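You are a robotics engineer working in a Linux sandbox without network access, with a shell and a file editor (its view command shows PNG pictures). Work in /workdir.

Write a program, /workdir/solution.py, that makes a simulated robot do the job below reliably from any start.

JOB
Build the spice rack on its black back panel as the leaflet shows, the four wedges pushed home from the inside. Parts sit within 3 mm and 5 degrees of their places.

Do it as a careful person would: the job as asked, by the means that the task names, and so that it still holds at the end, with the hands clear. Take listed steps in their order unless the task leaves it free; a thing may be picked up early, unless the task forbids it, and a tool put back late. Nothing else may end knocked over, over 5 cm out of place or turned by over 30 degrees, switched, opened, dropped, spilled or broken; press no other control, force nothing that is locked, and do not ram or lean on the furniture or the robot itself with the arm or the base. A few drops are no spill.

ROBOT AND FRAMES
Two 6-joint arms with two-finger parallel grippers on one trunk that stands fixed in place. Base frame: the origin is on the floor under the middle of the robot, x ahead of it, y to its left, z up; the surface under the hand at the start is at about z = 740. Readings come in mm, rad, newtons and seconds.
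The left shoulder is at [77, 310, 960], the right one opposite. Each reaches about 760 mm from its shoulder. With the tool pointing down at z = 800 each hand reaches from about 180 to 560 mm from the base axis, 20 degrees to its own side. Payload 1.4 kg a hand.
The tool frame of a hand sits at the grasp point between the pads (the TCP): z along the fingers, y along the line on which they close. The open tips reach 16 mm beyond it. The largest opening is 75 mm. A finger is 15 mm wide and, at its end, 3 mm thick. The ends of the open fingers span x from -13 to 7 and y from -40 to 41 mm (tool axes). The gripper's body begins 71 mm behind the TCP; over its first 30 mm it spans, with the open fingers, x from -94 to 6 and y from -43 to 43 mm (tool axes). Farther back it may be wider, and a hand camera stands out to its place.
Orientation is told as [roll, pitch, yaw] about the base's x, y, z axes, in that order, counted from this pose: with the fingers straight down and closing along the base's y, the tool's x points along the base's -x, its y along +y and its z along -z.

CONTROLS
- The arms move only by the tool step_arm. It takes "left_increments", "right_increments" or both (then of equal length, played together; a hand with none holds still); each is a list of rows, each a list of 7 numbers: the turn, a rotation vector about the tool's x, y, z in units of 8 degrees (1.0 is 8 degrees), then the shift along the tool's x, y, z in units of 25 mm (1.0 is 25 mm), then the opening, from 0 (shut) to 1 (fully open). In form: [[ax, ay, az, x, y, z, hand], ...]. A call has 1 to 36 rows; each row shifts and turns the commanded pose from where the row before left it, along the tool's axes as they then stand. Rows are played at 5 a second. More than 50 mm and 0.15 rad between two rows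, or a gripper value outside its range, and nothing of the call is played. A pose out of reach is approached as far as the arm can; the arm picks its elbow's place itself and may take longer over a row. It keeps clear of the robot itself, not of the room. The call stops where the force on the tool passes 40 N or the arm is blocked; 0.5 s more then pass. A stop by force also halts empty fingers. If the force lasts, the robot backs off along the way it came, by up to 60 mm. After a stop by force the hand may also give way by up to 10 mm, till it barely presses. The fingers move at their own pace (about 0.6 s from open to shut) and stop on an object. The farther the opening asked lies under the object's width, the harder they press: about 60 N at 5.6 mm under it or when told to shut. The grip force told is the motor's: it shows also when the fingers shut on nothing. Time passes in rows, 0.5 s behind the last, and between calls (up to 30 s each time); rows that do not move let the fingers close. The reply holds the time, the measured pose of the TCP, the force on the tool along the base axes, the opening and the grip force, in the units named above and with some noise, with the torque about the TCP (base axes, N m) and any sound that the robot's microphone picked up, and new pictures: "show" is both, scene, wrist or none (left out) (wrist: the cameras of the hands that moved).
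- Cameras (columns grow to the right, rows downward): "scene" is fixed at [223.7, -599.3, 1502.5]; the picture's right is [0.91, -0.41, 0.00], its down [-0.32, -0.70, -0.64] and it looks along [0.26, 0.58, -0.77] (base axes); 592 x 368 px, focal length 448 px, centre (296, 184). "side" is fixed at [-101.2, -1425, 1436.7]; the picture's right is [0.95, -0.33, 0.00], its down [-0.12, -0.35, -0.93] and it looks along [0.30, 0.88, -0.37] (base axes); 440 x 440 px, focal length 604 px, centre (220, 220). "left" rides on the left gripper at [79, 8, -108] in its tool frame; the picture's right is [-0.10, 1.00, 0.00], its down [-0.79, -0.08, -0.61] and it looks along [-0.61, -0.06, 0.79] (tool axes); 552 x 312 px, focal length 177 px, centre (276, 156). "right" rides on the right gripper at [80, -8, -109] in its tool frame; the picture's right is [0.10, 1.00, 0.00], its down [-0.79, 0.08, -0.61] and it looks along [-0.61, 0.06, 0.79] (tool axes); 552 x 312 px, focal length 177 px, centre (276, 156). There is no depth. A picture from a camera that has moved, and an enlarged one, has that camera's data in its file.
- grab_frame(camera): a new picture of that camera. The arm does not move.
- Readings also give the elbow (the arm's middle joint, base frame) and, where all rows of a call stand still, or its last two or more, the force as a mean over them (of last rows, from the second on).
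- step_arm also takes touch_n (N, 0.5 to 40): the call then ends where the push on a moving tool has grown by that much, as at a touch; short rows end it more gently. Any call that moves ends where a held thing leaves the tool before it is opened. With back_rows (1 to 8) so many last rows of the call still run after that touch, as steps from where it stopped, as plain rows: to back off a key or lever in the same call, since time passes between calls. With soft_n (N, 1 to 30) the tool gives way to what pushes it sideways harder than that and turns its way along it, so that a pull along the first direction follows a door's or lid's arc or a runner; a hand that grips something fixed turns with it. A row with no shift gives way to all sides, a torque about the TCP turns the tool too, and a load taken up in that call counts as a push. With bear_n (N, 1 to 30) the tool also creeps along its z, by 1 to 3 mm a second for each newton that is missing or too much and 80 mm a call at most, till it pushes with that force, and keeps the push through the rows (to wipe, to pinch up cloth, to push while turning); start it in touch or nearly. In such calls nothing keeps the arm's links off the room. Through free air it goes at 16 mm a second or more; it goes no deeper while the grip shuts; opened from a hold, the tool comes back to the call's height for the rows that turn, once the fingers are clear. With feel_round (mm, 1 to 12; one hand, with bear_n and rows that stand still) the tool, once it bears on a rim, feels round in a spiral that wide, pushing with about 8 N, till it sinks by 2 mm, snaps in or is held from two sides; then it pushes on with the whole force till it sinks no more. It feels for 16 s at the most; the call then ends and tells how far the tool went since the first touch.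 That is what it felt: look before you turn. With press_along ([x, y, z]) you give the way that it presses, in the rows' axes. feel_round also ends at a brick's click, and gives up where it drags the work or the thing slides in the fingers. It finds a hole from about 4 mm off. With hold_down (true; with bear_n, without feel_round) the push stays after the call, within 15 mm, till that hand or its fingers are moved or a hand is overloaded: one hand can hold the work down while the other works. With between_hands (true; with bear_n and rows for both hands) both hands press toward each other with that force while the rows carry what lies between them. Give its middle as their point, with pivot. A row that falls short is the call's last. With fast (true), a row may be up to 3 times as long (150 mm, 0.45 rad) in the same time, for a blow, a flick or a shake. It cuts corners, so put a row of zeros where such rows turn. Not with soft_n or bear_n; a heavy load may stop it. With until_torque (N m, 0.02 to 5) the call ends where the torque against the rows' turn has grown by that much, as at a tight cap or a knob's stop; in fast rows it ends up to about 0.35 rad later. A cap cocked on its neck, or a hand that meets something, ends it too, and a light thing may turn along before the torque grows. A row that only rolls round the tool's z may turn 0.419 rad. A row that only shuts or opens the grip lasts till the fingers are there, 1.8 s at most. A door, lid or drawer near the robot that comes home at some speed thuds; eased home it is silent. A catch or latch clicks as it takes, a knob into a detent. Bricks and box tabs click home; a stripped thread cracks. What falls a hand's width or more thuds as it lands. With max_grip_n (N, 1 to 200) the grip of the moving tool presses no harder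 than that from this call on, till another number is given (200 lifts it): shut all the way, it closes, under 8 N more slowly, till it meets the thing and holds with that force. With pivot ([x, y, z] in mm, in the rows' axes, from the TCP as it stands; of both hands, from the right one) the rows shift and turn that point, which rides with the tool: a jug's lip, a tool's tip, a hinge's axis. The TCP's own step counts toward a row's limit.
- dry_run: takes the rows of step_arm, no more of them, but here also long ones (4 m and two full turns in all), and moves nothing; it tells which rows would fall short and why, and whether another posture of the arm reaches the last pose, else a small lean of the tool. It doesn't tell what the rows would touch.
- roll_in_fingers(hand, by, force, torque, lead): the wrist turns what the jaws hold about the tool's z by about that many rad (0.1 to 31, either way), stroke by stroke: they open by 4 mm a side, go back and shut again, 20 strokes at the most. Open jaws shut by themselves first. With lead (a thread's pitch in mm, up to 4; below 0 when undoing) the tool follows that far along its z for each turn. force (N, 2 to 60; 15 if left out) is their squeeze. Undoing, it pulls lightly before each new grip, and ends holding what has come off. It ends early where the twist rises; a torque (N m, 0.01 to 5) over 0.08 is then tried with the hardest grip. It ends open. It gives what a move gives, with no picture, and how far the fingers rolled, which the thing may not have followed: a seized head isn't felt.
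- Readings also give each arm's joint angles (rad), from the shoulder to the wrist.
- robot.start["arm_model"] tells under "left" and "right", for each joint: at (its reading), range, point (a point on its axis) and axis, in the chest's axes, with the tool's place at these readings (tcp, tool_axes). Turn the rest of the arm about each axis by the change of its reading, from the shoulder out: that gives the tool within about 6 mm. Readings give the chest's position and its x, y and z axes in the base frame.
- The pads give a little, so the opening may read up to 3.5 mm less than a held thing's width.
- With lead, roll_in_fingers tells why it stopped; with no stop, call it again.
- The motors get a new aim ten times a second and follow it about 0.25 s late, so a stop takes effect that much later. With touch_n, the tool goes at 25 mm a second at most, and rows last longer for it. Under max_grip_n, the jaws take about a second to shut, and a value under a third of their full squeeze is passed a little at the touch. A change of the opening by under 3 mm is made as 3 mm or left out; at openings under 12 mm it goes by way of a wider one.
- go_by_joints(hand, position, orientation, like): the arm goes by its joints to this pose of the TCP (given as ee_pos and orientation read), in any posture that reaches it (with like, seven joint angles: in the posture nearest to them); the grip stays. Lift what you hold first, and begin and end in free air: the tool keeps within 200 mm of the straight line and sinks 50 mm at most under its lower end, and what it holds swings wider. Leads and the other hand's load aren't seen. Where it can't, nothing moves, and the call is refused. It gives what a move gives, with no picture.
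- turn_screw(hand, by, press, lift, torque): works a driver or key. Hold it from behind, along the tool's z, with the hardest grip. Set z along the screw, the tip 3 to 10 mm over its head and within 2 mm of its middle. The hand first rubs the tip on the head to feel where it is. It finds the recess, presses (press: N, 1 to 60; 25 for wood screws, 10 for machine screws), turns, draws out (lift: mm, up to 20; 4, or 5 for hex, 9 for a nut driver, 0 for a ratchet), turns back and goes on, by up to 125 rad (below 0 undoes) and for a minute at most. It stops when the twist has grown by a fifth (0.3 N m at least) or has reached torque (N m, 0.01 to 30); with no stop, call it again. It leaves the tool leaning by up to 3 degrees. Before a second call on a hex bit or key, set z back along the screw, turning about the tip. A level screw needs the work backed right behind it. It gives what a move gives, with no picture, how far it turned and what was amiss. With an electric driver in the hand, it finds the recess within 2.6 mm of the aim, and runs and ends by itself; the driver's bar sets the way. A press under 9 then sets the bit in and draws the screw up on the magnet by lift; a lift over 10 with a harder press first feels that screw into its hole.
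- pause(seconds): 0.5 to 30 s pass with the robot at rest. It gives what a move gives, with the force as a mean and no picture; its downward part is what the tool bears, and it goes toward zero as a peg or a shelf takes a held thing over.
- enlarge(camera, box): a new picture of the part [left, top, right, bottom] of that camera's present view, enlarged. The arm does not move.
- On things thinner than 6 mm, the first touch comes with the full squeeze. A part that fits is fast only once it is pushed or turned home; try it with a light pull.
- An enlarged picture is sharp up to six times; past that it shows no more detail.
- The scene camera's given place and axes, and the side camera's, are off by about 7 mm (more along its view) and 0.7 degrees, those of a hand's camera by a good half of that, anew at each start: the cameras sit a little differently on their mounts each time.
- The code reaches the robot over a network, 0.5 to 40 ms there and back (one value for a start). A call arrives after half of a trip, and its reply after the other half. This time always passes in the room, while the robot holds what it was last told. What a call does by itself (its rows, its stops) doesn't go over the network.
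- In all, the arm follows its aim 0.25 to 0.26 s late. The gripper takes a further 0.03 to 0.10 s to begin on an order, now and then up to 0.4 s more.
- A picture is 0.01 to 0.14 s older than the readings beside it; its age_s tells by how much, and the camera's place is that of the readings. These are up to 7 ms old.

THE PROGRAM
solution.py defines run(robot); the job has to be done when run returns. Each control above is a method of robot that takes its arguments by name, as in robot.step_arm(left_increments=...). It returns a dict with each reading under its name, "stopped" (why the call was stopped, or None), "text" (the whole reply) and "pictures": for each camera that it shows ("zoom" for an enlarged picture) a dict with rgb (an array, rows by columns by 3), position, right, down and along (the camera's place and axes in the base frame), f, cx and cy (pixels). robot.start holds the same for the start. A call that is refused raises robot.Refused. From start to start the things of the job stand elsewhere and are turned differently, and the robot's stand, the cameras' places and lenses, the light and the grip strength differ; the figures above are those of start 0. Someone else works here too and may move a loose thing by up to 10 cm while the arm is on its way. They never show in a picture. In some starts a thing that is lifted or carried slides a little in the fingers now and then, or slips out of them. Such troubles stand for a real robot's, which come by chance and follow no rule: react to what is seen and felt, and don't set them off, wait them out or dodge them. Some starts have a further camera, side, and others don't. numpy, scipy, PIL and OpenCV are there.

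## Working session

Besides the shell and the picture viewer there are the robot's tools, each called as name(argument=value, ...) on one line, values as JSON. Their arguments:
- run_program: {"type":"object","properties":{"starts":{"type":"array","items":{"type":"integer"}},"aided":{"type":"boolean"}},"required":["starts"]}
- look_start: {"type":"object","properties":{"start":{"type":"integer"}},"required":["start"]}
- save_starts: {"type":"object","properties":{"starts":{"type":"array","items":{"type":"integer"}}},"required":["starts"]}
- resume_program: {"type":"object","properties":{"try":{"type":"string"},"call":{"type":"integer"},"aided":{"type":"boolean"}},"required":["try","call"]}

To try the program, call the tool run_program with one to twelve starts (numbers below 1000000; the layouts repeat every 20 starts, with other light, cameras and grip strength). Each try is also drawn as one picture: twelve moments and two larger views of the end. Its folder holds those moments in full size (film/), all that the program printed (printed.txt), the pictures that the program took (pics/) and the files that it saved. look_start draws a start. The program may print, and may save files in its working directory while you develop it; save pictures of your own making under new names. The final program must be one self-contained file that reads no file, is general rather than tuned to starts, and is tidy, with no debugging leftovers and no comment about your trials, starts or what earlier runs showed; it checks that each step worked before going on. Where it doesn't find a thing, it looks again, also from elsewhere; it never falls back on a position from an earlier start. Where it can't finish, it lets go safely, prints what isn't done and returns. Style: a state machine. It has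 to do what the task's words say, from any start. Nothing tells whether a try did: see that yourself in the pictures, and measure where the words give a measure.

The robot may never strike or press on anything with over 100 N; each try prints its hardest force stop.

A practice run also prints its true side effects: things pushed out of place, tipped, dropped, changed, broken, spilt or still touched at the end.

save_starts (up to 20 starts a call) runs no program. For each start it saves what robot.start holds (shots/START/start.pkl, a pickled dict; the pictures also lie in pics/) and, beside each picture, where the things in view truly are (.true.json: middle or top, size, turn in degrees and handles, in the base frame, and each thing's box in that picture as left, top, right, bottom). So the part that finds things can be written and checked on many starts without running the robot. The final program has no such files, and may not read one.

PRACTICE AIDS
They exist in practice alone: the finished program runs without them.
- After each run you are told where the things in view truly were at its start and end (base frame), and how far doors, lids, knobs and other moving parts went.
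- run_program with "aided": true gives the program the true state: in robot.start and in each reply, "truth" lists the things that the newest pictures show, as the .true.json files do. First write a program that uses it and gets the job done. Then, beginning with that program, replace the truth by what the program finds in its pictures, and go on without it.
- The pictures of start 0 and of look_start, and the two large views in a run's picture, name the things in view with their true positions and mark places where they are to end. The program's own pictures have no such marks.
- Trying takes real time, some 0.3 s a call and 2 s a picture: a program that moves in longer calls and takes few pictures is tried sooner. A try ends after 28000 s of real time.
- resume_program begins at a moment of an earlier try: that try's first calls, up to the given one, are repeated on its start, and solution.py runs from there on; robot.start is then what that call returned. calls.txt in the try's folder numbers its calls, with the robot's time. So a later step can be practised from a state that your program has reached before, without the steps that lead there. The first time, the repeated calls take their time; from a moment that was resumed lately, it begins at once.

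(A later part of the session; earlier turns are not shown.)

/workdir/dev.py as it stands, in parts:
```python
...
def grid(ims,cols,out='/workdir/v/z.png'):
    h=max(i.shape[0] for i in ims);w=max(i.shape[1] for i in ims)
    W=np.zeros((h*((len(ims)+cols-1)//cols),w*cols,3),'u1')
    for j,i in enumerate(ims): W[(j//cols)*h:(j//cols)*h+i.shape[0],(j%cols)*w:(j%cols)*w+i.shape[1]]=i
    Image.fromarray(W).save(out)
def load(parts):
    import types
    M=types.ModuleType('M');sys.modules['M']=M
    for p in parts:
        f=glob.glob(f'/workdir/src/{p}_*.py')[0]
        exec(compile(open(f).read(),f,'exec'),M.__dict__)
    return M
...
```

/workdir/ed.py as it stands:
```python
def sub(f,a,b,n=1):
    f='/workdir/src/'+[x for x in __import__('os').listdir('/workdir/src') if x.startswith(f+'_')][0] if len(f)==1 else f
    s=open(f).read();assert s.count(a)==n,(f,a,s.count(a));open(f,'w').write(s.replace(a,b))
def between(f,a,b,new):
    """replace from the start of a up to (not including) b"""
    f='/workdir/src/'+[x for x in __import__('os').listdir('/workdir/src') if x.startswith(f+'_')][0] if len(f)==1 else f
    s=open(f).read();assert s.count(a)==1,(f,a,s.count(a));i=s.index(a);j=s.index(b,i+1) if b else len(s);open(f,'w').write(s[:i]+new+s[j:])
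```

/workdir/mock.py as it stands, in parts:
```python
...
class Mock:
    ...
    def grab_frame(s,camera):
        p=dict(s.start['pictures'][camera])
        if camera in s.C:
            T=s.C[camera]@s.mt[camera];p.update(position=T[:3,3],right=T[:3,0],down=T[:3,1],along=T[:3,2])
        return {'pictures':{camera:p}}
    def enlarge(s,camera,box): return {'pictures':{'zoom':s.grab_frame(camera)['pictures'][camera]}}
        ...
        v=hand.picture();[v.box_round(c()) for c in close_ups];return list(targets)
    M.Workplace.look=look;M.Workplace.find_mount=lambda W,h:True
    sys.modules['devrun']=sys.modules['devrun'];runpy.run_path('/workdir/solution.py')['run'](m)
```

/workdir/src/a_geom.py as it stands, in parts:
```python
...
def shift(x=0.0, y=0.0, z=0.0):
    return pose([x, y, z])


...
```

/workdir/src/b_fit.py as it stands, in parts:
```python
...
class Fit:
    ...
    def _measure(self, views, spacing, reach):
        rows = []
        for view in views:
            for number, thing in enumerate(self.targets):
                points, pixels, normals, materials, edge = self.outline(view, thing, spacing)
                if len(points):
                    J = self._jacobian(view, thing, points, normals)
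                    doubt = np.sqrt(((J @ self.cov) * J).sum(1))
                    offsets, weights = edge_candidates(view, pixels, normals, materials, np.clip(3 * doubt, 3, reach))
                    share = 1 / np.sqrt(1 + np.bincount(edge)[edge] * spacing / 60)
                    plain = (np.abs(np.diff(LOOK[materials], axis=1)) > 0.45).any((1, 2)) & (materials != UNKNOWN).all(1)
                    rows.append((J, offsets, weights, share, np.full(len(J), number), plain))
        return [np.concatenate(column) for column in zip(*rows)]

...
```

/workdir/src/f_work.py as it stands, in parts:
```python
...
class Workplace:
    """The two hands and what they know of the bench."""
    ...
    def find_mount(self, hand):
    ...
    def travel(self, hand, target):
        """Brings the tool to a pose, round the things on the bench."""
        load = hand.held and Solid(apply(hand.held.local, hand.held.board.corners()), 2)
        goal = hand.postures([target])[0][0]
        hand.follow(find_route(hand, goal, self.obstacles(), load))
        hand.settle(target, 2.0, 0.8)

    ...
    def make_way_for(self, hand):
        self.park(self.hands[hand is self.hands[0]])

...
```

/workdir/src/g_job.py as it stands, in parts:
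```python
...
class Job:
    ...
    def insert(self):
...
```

resume_program(try="020_start0", call=229)

```text
start 0: the program ran to its end; ended at 293 s after 37 calls; force stops 2, the hardest at 47 N; side effects: spice shelf is still touched; picture: runs/021_start0/film.png
truly, at the start (base frame, mm): spice rack back middle [499.0, -40.0, 746.0], turned -95.0 degrees; birch side panel middle [500.0, 210.0, 795.0], turned 0.0 degrees; white shelf strip middle [500.0, -215.0, 776.0], turned 0.0 degrees; oak guard rail middle [328.0, 114.0, 744.0], turned 103.0 degrees; walnut wedge middle [645.0, 256.0, 751.0], turned 160.0 degrees; walnut wedge middle [620.0, 310.0, 751.0], turned -15.0 degrees; birch side panel middle [500.0, 155.0, 795.0], turned 0.0 degrees; white shelf strip middle [500.0, -270.0, 776.0], turned 0.0 degrees; oak guard rail middle [309.0, -202.0, 744.0], turned -82.0 degrees; walnut wedge middle [488.0, -335.0, 751.0], turned -18.0 degrees; walnut wedge middle [647.0, -79.0, 751.0], turned 67.0 degrees; black divider middle [500.0, 265.0, 776.0], turned 0.0 degrees; green rocker switch middle [360.0, 510.0, 760.0], turned -90.0 degrees; white rocker switch middle [440.0, 510.0, 760.0], turned -90.0 degrees; clear fuse cover middle [335.0, 630.0, 752.0], turned -90.0 degrees; yellow rocker switch middle [520.0, 510.0, 760.0], turned -90.0 degrees
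truly, at the end (base frame, mm): spice rack back middle [430.0, -28.0, 746.0], turned -92.0 degrees; birch side panel middle [433.0, 71.0, 790.0], turned -2.0 degrees; white shelf strip middle [449.0, -30.0, 805.0], turned 88.0 degrees; oak guard rail middle [399.0, 337.0, 744.0], turned -180.0 degrees; walnut wedge middle [645.0, 256.0, 751.0], turned 160.0 degrees; walnut wedge middle [620.0, 310.0, 751.0], turned -15.0 degrees; birch side panel middle [427.0, -169.0, 767.0], turned -1.0 degrees; white shelf strip middle [359.0, -21.0, 822.0], turned 87.0 degrees; oak guard rail middle [397.0, -392.0, 744.0], turned -180.0 degrees; walnut wedge middle [488.0, -335.0, 751.0], turned -18.0 degrees; walnut wedge middle [647.0, -79.0, 751.0], turned 67.0 degrees; black divider middle [500.0, 265.0, 776.0], turned 0.0 degrees; green rocker switch middle [360.0, 510.0, 760.0], turned -90.0 degrees; white rocker switch middle [440.0, 510.0, 760.0], turned -90.0 degrees; leaflet middle [784.0, -20.0, 873.0], turned -93.0 degrees; clear fuse cover middle [335.0, 630.0, 752.0], turned -90.0 degrees
choose c229 1s -> pick_up right shelf u-48 turn0 tilt8 cost 0.9 from (492.3 -218.2 776.0 | -0.0 -0.0 -0.4) SLOT (0.0 15.0 36.0 | 0.0 0.0 180.0)
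pick_up c229
  look1 c234  shelf 0.86/124 | moved shelf 3.4/0.2 f 1.3/0.1
  look2 c239  shelf 0.79/189 | moved shelf 0.4/0.8 f 0.2/1.2
line_up c245
  look3 c248 UNDO shelf 0.90/31 back 0.26/34 side 0.69/16 side 0.00/42 shelf 0.10/39 | moved shelf 2.9/2.5 f 1.3/0.2 back 0.4/0.8
  look4 c248 UNDO shelf 0.87/31 back 0.30/33 side 0.69/16 shelf 0.14/42 | moved shelf 2.9/2.5 f 0.9/0.1 back 0.7/0.6
  look5 c248  shelf 0.90/31 back 0.43/30 side 0.81/16 | moved shelf 2.9/2.5 back 0.8/1.7
  look6 c252 UNDO shelf 0.86/103 back 0.32/97 side 0.50/64 side 0.00/131 shelf 0.03/127 | moved shelf 4.2/0.8 f 0.9/0.2 back 0.9/0.4
  look7 c252 UNDO shelf 0.87/104 back 0.32/97 side 0.52/64 shelf 0.03/126 | moved shelf 4.2/0.9 f 0.8/0.2
  look8 c252 UNDO shelf 0.87/105 back 0.32/95 side 0.52/64 | moved shelf 4.2/0.9
  look9 c252  shelf 0.86/104 side 0.50/64 | moved shelf 4.2/0.8
insert c252
   stroke 1 (0.7 -1.3 3.3 | -0.3 -0.0 0.0) Fz 1.2 w 8.4
   stroke 10 (-0.4 -2.7 1.1 | -0.8 0.2 0.1) Fz -1.1 w 8.4
   stroke 1 (0.4 -2.4 4.1 | -0.6 0.0 -0.0) Fz 3.6 w 8.4
   stroke 10 (0.1 -2.8 2.4 | -0.7 0.2 0.1) Fz 0.4 w 8.4
   stroke 1 (-1.2 -2.9 5.7 | -0.7 0.5 -0.0) Fz 5.5 w 8.7
   stroke 10 (-1.9 -3.0 4.3 | -0.9 0.7 -0.1) Fz 4.0 w 8.7
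   stroke 10 (-2.2 -3.1 4.5 | -0.7 0.7 -0.0) Fz 4.0 w 8.7
   stroke 1 (-6.9 0.0 16.0 | -0.3 1.7 -0.2) Fz 38.1 w 8.7
   stroke 10 (-6.9 -0.7 14.9 | -0.7 1.8 -0.3) Fz 36.6 w 8.7
   stroke 10 (-6.5 -1.1 14.7 | -0.9 2.1 -0.3) Fz 35.2 w 8.7
Setback: a shelf does not go in
```

View /workdir/runs/021_start0/film.png

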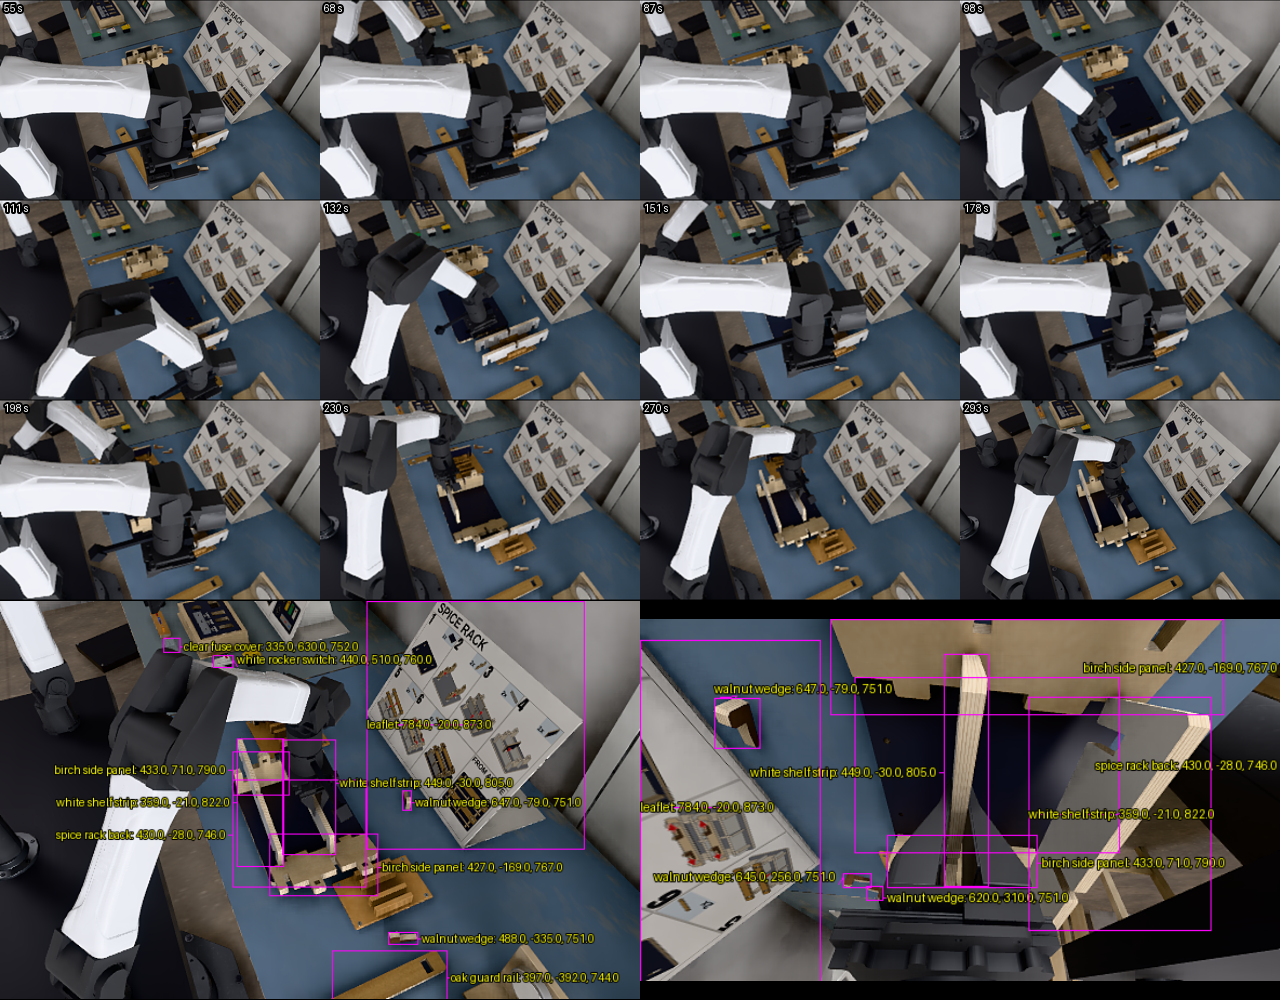

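```bash
cd /workdir; paste <(sed -n '1,230p' runs/020_start0/calls.txt) <(sed -n '1,230p' runs/021_start0/calls.txt) | awk 'NR%12==0 || NR<3'; grep -n -i stop runs/021_start0/calls.txt | head
```

```text
1 0.1 s grab_frame	1 0.1 s grab_frame
2 0.1 s enlarge	2 0.1 s enlarge
12 12.0 s step_arm	12 12.0 s step_arm
24 29.6 s step_arm	24 29.6 s step_arm
36 42.9 s step_arm	36 42.9 s step_arm
48 62.8 s enlarge	48 62.8 s enlarge
60 77.7 s step_arm	60 77.7 s step_arm
72 94.3 s step_arm	72 94.3 s step_arm
84 108.3 s step_arm	84 108.3 s step_arm
96 121.0 s step_arm	96 121.0 s step_arm
108 129.7 s grab_frame	108 129.7 s grab_frame
120 137.4 s step_arm	120 137.4 s step_arm
132 149.3 s enlarge	132 149.3 s enlarge
144 161.5 s enlarge	144 161.5 s enlarge
156 172.8 s step_arm	156 172.6 s step_arm
168 181.8 s step_arm	168 181.5 s step_arm
180 194.8 s step_arm	180 194.7 s step_arm
192 204.1 s step_arm	192 203.9 s step_arm
204 221.2 s step_arm	204 220.7 s step_arm
216 233.8 s grab_frame	216 233.3 s grab_frame
228 244.2 s enlarge	228 243.3 s enlarge
```

```bash
cd /workdir
cat > solution.py <<'E'
import sys;sys.path.insert(0,'/workdir')
from devrun import *
POSES=[(340,70,960,-20,-5),(400,230,950,-75,0),(470,330,930,-25,15),(330,300,950,20,-5),(440,70,940,45,10),(270,110,950,60,-15),(250,170,960,-30,-18)]
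def run(robot):
    W=Workplace(robot);S={'start':{k:v for k,v in robot.start.items()},'shots':[],'mount':{}}
    print([W.find_mount(h) for h in W.hands])
    for h in W.hands:
        S['mount'][h.name]=(h.camera.local.copy(),W.belief.of(h.camera));W.make_way_for(h)
        for x,y,z,yaw,tilt in POSES:
            W.travel(h,shift(x,y*h.side,z)@rot('z',yaw*h.side)@rot('y',-tilt)@DOWN)
            P=[robot.grab_frame(camera=h.name)['pictures'][h.name]]+[robot.enlarge(camera=h.name,box=b)['pictures']['zoom'] for b in([40,0,300,147],[252,0,512,147])]
            S['shots'].append((h.name,h.q.copy(),P))
    pickle.dump(S,open('S.pkl','wb'))
E
sed -i "s/^    M.Workplace.look=look/    M.Workplace.look=look/" mock.py; python mock.py 3
```

```text
[True, True]
```

run_program(starts=[21,22,24,25,30,38])

```text
start 21: the program ran to its end; ended at 52 s after 76 calls; force stops 0; side effects: none; picture: runs/022_start21/film.png
truly, at the start (base frame, mm): spice rack back middle [518.0, -74.0, 746.0], turned -112.0 degrees; birch side panel middle [500.0, 160.0, 795.0], turned 0.0 degrees; white shelf strip middle [500.0, -265.0, 776.0], turned 0.0 degrees; oak guard rail middle [296.0, 80.0, 744.0], turned -89.0 degrees; walnut wedge middle [373.0, 225.0, 751.0], turned -143.0 degrees; walnut wedge middle [695.0, 181.0, 751.0], turned -15.0 degrees; birch side panel middle [500.0, 105.0, 795.0], turned 0.0 degrees; white shelf strip middle [500.0, -320.0, 776.0], turned 0.0 degrees; oak guard rail middle [320.0, -203.0, 744.0], turned -79.0 degrees; walnut wedge middle [438.0, -394.0, 751.0], turned -154.0 degrees; walnut wedge middle [341.0, -378.0, 751.0], turned -169.0 degrees; black divider middle [500.0, 215.0, 776.0], turned 0.0 degrees; green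 rocker switch middle [360.0, 460.0, 760.0], turned -90.0 degrees; white rocker switch middle [440.0, 460.0, 760.0], turned -90.0 degrees; clear fuse cover middle [335.0, 580.0, 752.0], turned -90.0 degrees; yellow rocker switch middle [520.0, 460.0, 760.0], turned -90.0 degrees
truly, at the end (base frame, mm): spice rack back middle [518.0, -74.0, 746.0], turned -112.0 degrees; birch side panel middle [500.0, 160.0, 795.0], turned 0.0 degrees; white shelf strip middle [500.0, -265.0, 776.0], turned 0.0 degrees; oak guard rail middle [296.0, 80.0, 744.0], turned -89.0 degrees; walnut wedge middle [373.0, 225.0, 751.0], turned -143.0 degrees; walnut wedge middle [695.0, 181.0, 751.0], turned -15.0 degrees; birch side panel middle [500.0, 105.0, 795.0], turned 0.0 degrees; white shelf strip middle [500.0, -320.0, 776.0], turned 0.0 degrees; oak guard rail middle [320.0, -203.0, 744.0], turned -79.0 degrees; walnut wedge middle [438.0, -394.0, 751.0], turned -154.0 degrees; walnut wedge middle [341.0, -378.0, 751.0], turned -169.0 degrees; black divider middle [500.0, 215.0, 776.0], turned 0.0 degrees; green rocker switch middle [360.0, 460.0, 760.0], turned -90.0 degrees; white rocker switch middle [440.0, 460.0, 760.0], turned -90.0 degrees; clear fuse cover middle [335.0, 580.0, 752.0], turned -90.0 degrees; yellow rocker switch middle [520.0, 460.0, 760.0], turned -90.0 degrees
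[False, False]

start 22: the program ran to its end; ended at 50 s after 76 calls; force stops 0; side effects: none; picture: runs/022_start22/film.png
truly, at the start (base frame, mm): spice rack back middle [530.0, -10.0, 746.0], turned 93.0 degrees; birch side panel middle [500.0, 210.0, 795.0], turned 0.0 degrees; white shelf strip middle [500.0, -215.0, 776.0], turned 0.0 degrees; oak guard rail middle [321.0, 122.0, 744.0], turned -104.0 degrees; walnut wedge middle [384.0, 324.0, 751.0], turned 114.0 degrees; walnut wedge middle [667.0, 199.0, 751.0], turned -18.0 degrees; birch side panel middle [500.0, 155.0, 795.0], turned 0.0 degrees; white shelf strip middle [500.0, -270.0, 776.0], turned 0.0 degrees; oak guard rail middle [318.0, -216.0, 744.0], turned 86.0 degrees; walnut wedge middle [303.0, -388.0, 751.0], turned -104.0 degrees; walnut wedge middle [385.0, -374.0, 751.0], turned 50.0 degrees; black divider middle [500.0, 265.0, 776.0], turned 0.0 degrees; blue plug middle [297.0, -521.0, 747.0], turned 0.0 degrees; blue plug middle [342.0, -521.0, 747.0], turned 0.0 degrees
truly, at the end (base frame, mm): spice rack back middle [530.0, -10.0, 746.0], turned 93.0 degrees; birch side panel middle [500.0, 210.0, 795.0], turned 0.0 degrees; white shelf strip middle [500.0, -215.0, 776.0], turned 0.0 degrees; oak guard rail middle [321.0, 122.0, 744.0], turned -104.0 degrees; walnut wedge middle [384.0, 324.0, 751.0], turned 114.0 degrees; walnut wedge middle [667.0, 199.0, 751.0], turned -18.0 degrees; birch side panel middle [500.0, 155.0, 795.0], turned 0.0 degrees; white shelf strip middle [500.0, -270.0, 776.0], turned 0.0 degrees; oak guard rail middle [318.0, -216.0, 744.0], turned 86.0 degrees; walnut wedge middle [303.0, -388.0, 751.0], turned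 -104.0 degrees; walnut wedge middle [385.0, -374.0, 751.0], turned 50.0 degrees; black divider middle [500.0, 265.0, 776.0], turned 0.0 degrees; green rocker switch middle [360.0, 510.0, 760.0], turned -90.0 degrees; white rocker switch middle [440.0, 510.0, 760.0], turned -90.0 degrees; clear fuse cover middle [335.0, 630.0, 752.0], turned -90.0 degrees; yellow rocker switch middle [520.0, 510.0, 760.0], turned -90.0 degrees
[False, False]

start 24: the program ran to its end; ended at 53 s after 75 calls; force stops 0; side effects: none; picture: runs/022_start24/film.png
truly, at the start (base frame, mm): spice rack back middle [526.0, -18.0, 746.0], turned -86.0 degrees; birch side panel middle [500.0, 210.0, 795.0], turned 0.0 degrees; white shelf strip middle [500.0, -215.0, 776.0], turned 0.0 degrees; oak guard rail middle [312.0, 116.0, 744.0], turned -102.0 degrees; walnut wedge middle [659.0, 339.0, 751.0], turned 7.0 degrees; walnut wedge middle [530.0, 345.0, 751.0], turned -93.0 degrees; birch side panel middle [500.0, 155.0, 795.0], turned 0.0 degrees; white shelf strip middle [500.0, -270.0, 776.0], turned 0.0 degrees; oak guard rail middle [341.0, -267.0, 744.0], turned 91.0 degrees; walnut wedge middle [391.0, 4.0, 751.0], turned -93.0 degrees; walnut wedge middle [639.0, -181.0, 751.0], turned 172.0 degrees; black divider middle [500.0, 265.0, 776.0], turned 0.0 degrees; green rocker switch middle [360.0, 510.0, 760.0], turned -90.0 degrees; clear fuse cover middle [335.0, 630.0, 752.0], turned -90.0 degrees; white rocker switch middle [440.0, 510.0, 760.0], turned -90.0 degrees; switch panel fascia middle [470.0, 720.0, 782.0], turned -90.0 degrees
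truly, at the end (base frame, mm): spice rack back middle [526.0, -18.0, 746.0], turned -86.0 degrees; birch side panel middle [500.0, 210.0, 795.0], turned 0.0 degrees; white shelf strip middle [500.0, -215.0, 776.0], turned 0.0 degrees; oak guard rail middle [312.0, 116.0, 744.0], turned -102.0 degrees; walnut wedge middle [659.0, 339.0, 751.0], turned 7.0 degrees; walnut wedge middle [530.0, 345.0, 751.0], turned -93.0 degrees; birch side panel middle [500.0, 155.0, 795.0], turned 0.0 degrees; white shelf strip middle [500.0, -270.0, 776.0], turned 0.0 degrees; oak guard rail middle [341.0, -267.0, 744.0], turned 91.0 degrees; walnut wedge middle [391.0, 4.0, 751.0], turned -93.0 degrees; walnut wedge middle [639.0, -181.0, 751.0], turned 172.0 degrees; black divider middle [500.0, 265.0, 776.0], turned 0.0 degrees; green rocker switch middle [360.0, 510.0, 760.0], turned -90.0 degrees; white rocker switch middle [440.0, 510.0, 760.0], turned -90.0 degrees; yellow rocker switch middle [520.0, 510.0, 760.0], turned -90.0 degrees; clear fuse cover middle [335.0, 630.0, 752.0], turned -90.0 degrees
[False, False]

start 25: the program ran to its end; ended at 54 s after 76 calls; force stops 0; side effects: none; picture: runs/022_start25/film.png
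truly, at the start (base frame, mm): spice rack back middle [491.0, -22.0, 746.0], turned 96.0 degrees; birch side panel middle [500.0, 210.0, 795.0], turned 0.0 degrees; white shelf strip middle [500.0, -215.0, 776.0], turned 0.0 degrees; oak guard rail middle [297.0, 85.0, 744.0], turned 79.0 degrees; walnut wedge middle [708.0, 268.0, 751.0], turned 7.0 degrees; walnut wedge middle [681.0, 360.0, 751.0], turned 63.0 degrees; birch side panel middle [500.0, 155.0, 795.0], turned 0.0 degrees; white shelf strip middle [500.0, -270.0, 776.0], turned 0.0 degrees; oak guard rail middle [300.0, -285.0, 744.0], turned -104.0 degrees; walnut wedge middle [635.0, -60.0, 751.0], turned 114.0 degrees; walnut wedge middle [512.0, -328.0, 751.0], turned -145.0 degrees; black divider middle [500.0, 265.0, 776.0], turned 0.0 degrees; green rocker switch middle [360.0, 510.0, 760.0], turned -90.0 degrees; clear fuse cover middle [335.0, 630.0, 752.0], turned -90.0 degrees; white rocker switch middle [440.0, 510.0, 760.0], turned -90.0 degrees; yellow rocker switch middle [520.0, 510.0, 760.0], turned -90.0 degrees
truly, at the end (base frame, mm): spice rack back middle [491.0, -22.0, 746.0], turned 96.0 degrees; birch side panel middle [500.0, 210.0, 795.0], turned 0.0 degrees; white shelf strip middle [500.0, -215.0, 776.0], turned 0.0 degrees; oak guard rail middle [297.0, 85.0, 744.0], turned 79.0 degrees; walnut wedge middle [708.0, 268.0, 751.0], turned 7.0 degrees; walnut wedge middle [681.0, 360.0, 751.0], turned 63.0 degrees; birch side panel middle [500.0, 155.0, 795.0], turned 0.0 degrees; white shelf strip middle [500.0, -270.0, 776.0], turned 0.0 degrees; oak guard rail middle [300.0, -285.0, 744.0], turned -104.0 degrees; walnut wedge middle [635.0, -60.0, 751.0], turned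 114.0 degrees; walnut wedge middle [512.0, -328.0, 751.0], turned -145.0 degrees; black divider middle [500.0, 265.0, 776.0], turned 0.0 degrees; green rocker switch middle [360.0, 510.0, 760.0], turned -90.0 degrees; white rocker switch middle [440.0, 510.0, 760.0], turned -90.0 degrees; yellow rocker switch middle [520.0, 510.0, 760.0], turned -90.0 degrees; clear fuse cover middle [335.0, 630.0, 752.0], turned -90.0 degrees
[False, False]

start 30: the program ran to its end; ended at 47 s after 71 calls; force stops 0; side effects: none; picture: runs/022_start30/film.png
truly, at the start (base frame, mm): spice rack back middle [382.0, -19.0, 746.0], turned -89.0 degrees; birch side panel middle [400.0, 210.0, 795.0], turned 0.0 degrees; white shelf strip middle [400.0, -215.0, 776.0], turned 0.0 degrees; oak guard rail middle [226.0, 82.0, 744.0], turned -95.0 degrees; walnut wedge middle [501.0, 310.0, 751.0], turned -164.0 degrees; walnut wedge middle [210.0, 279.0, 751.0], turned 101.0 degrees; birch side panel middle [400.0, 155.0, 795.0], turned 0.0 degrees; white shelf strip middle [400.0, -270.0, 776.0], turned 0.0 degrees; oak guard rail middle [218.0, -194.0, 744.0], turned -96.0 degrees; walnut wedge middle [317.0, -353.0, 751.0], turned 88.0 degrees; walnut wedge middle [519.0, -359.0, 751.0], turned -128.0 degrees; black divider middle [400.0, 265.0, 776.0], turned 0.0 degrees; leaflet middle [643.0, 41.0, 873.0], turned -92.0 degrees
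truly, at the end (base frame, mm): spice rack back middle [382.0, -19.0, 746.0], turned -89.0 degrees; birch side panel middle [400.0, 210.0, 795.0], turned 0.0 degrees; white shelf strip middle [400.0, -215.0, 776.0], turned 0.0 degrees; oak guard rail middle [226.0, 82.0, 744.0], turned -95.0 degrees; walnut wedge middle [501.0, 310.0, 751.0], turned -164.0 degrees; walnut wedge middle [210.0, 279.0, 751.0], turned 101.0 degrees; birch side panel middle [400.0, 155.0, 795.0], turned 0.0 degrees; white shelf strip middle [400.0, -270.0, 776.0], turned 0.0 degrees; oak guard rail middle [218.0, -194.0, 744.0], turned -96.0 degrees; walnut wedge middle [317.0, -353.0, 751.0], turned 88.0 degrees; walnut wedge middle [519.0, -359.0, 751.0], turned -128.0 degrees; black divider middle [400.0, 265.0, 776.0], turned 0.0 degrees; green rocker switch middle [260.0, 510.0, 760.0], turned -90.0 degrees; white rocker switch middle [340.0, 510.0, 760.0], turned -90.0 degrees; yellow rocker switch middle [420.0, 510.0, 760.0], turned -90.0 degrees; clear fuse cover middle [235.0, 630.0, 752.0], turned -90.0 degrees
[False, False]

start 38: the program ran to its end; ended at 49 s after 70 calls; force stops 0; side effects: none; picture: runs/022_start38/film.png
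truly, at the start (base frame, mm): spice rack back middle [509.0, -72.0, 746.0], turned -91.0 degrees; birch side panel middle [500.0, 160.0, 795.0], turned 0.0 degrees; white shelf strip middle [500.0, -265.0, 776.0], turned 0.0 degrees; oak guard rail middle [311.0, 48.0, 744.0], turned -102.0 degrees; walnut wedge middle [678.0, 206.0, 751.0], turned -8.0 degrees; walnut wedge middle [475.0, 281.0, 751.0], turned -76.0 degrees; birch side panel middle [500.0, 105.0, 795.0], turned 0.0 degrees; white shelf strip middle [500.0, -320.0, 776.0], turned 0.0 degrees; oak guard rail middle [321.0, -261.0, 744.0], turned -92.0 degrees; walnut wedge middle [419.0, -420.0, 751.0], turned -159.0 degrees; walnut wedge middle [426.0, -235.0, 751.0], turned 166.0 degrees; black divider middle [500.0, 215.0, 776.0], turned 0.0 degrees; green rocker switch middle [360.0, 460.0, 760.0], turned -90.0 degrees; white rocker switch middle [440.0, 460.0, 760.0], turned -90.0 degrees; clear fuse cover middle [335.0, 580.0, 752.0], turned -90.0 degrees; yellow rocker switch middle [520.0, 460.0, 760.0], turned -90.0 degrees
truly, at the end (base frame, mm): spice rack back middle [509.0, -72.0, 746.0], turned -91.0 degrees; birch side panel middle [500.0, 160.0, 795.0], turned 0.0 degrees; white shelf strip middle [500.0, -265.0, 776.0], turned 0.0 degrees; oak guard rail middle [311.0, 48.0, 744.0], turned -102.0 degrees; walnut wedge middle [678.0, 206.0, 751.0], turned -8.0 degrees; walnut wedge middle [475.0, 281.0, 751.0], turned -76.0 degrees; birch side panel middle [500.0, 105.0, 795.0], turned 0.0 degrees; white shelf strip middle [500.0, -320.0, 776.0], turned 0.0 degrees; oak guard rail middle [321.0, -261.0, 744.0], turned -92.0 degrees; walnut wedge middle [419.0, -420.0, 751.0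], turned -159.0 degrees; walnut wedge middle [426.0, -235.0, 751.0], turned 166.0 degrees; black divider middle [500.0, 215.0, 776.0], turned 0.0 degrees; green rocker switch middle [360.0, 460.0, 760.0], turned -90.0 degrees; white rocker switch middle [440.0, 460.0, 760.0], turned -90.0 degrees; clear fuse cover middle [335.0, 580.0, 752.0], turned -90.0 degrees; yellow rocker switch middle [520.0, 460.0, 760.0], turned -90.0 degrees
[False, False]
```

```bash
cd /workdir && python - <<'E'
from ed import *
sub('b',' & (materials != UNKNOWN).all(1)','')
from dev import *
ims=[]
for s,ks in((25,(0,2,4,5)),(38,(1,7,9,11)),(30,(3,6,8,13))):
    S=pickle.load(open(f'runs/022_start{s}/S.pkl','rb'))
    for k in ks: ims.append(S['shots'][k][2][0]['rgb'][::-1,::-1])
grid(ims,3)
E
ls runs/022_start25/pics | head -20
```

```text
000_left.json
000_left.png
000_right.json
000_right.png
000_scene.json
000_scene.png
000_side.json
000_side.png
001_left.json
001_left.png
002_zoom.json
002_zoom.png
003_right.json
003_right.png
004_zoom.json
004_zoom.png
010_left.json
010_left.png
011_zoom.json
011_zoom.png
```

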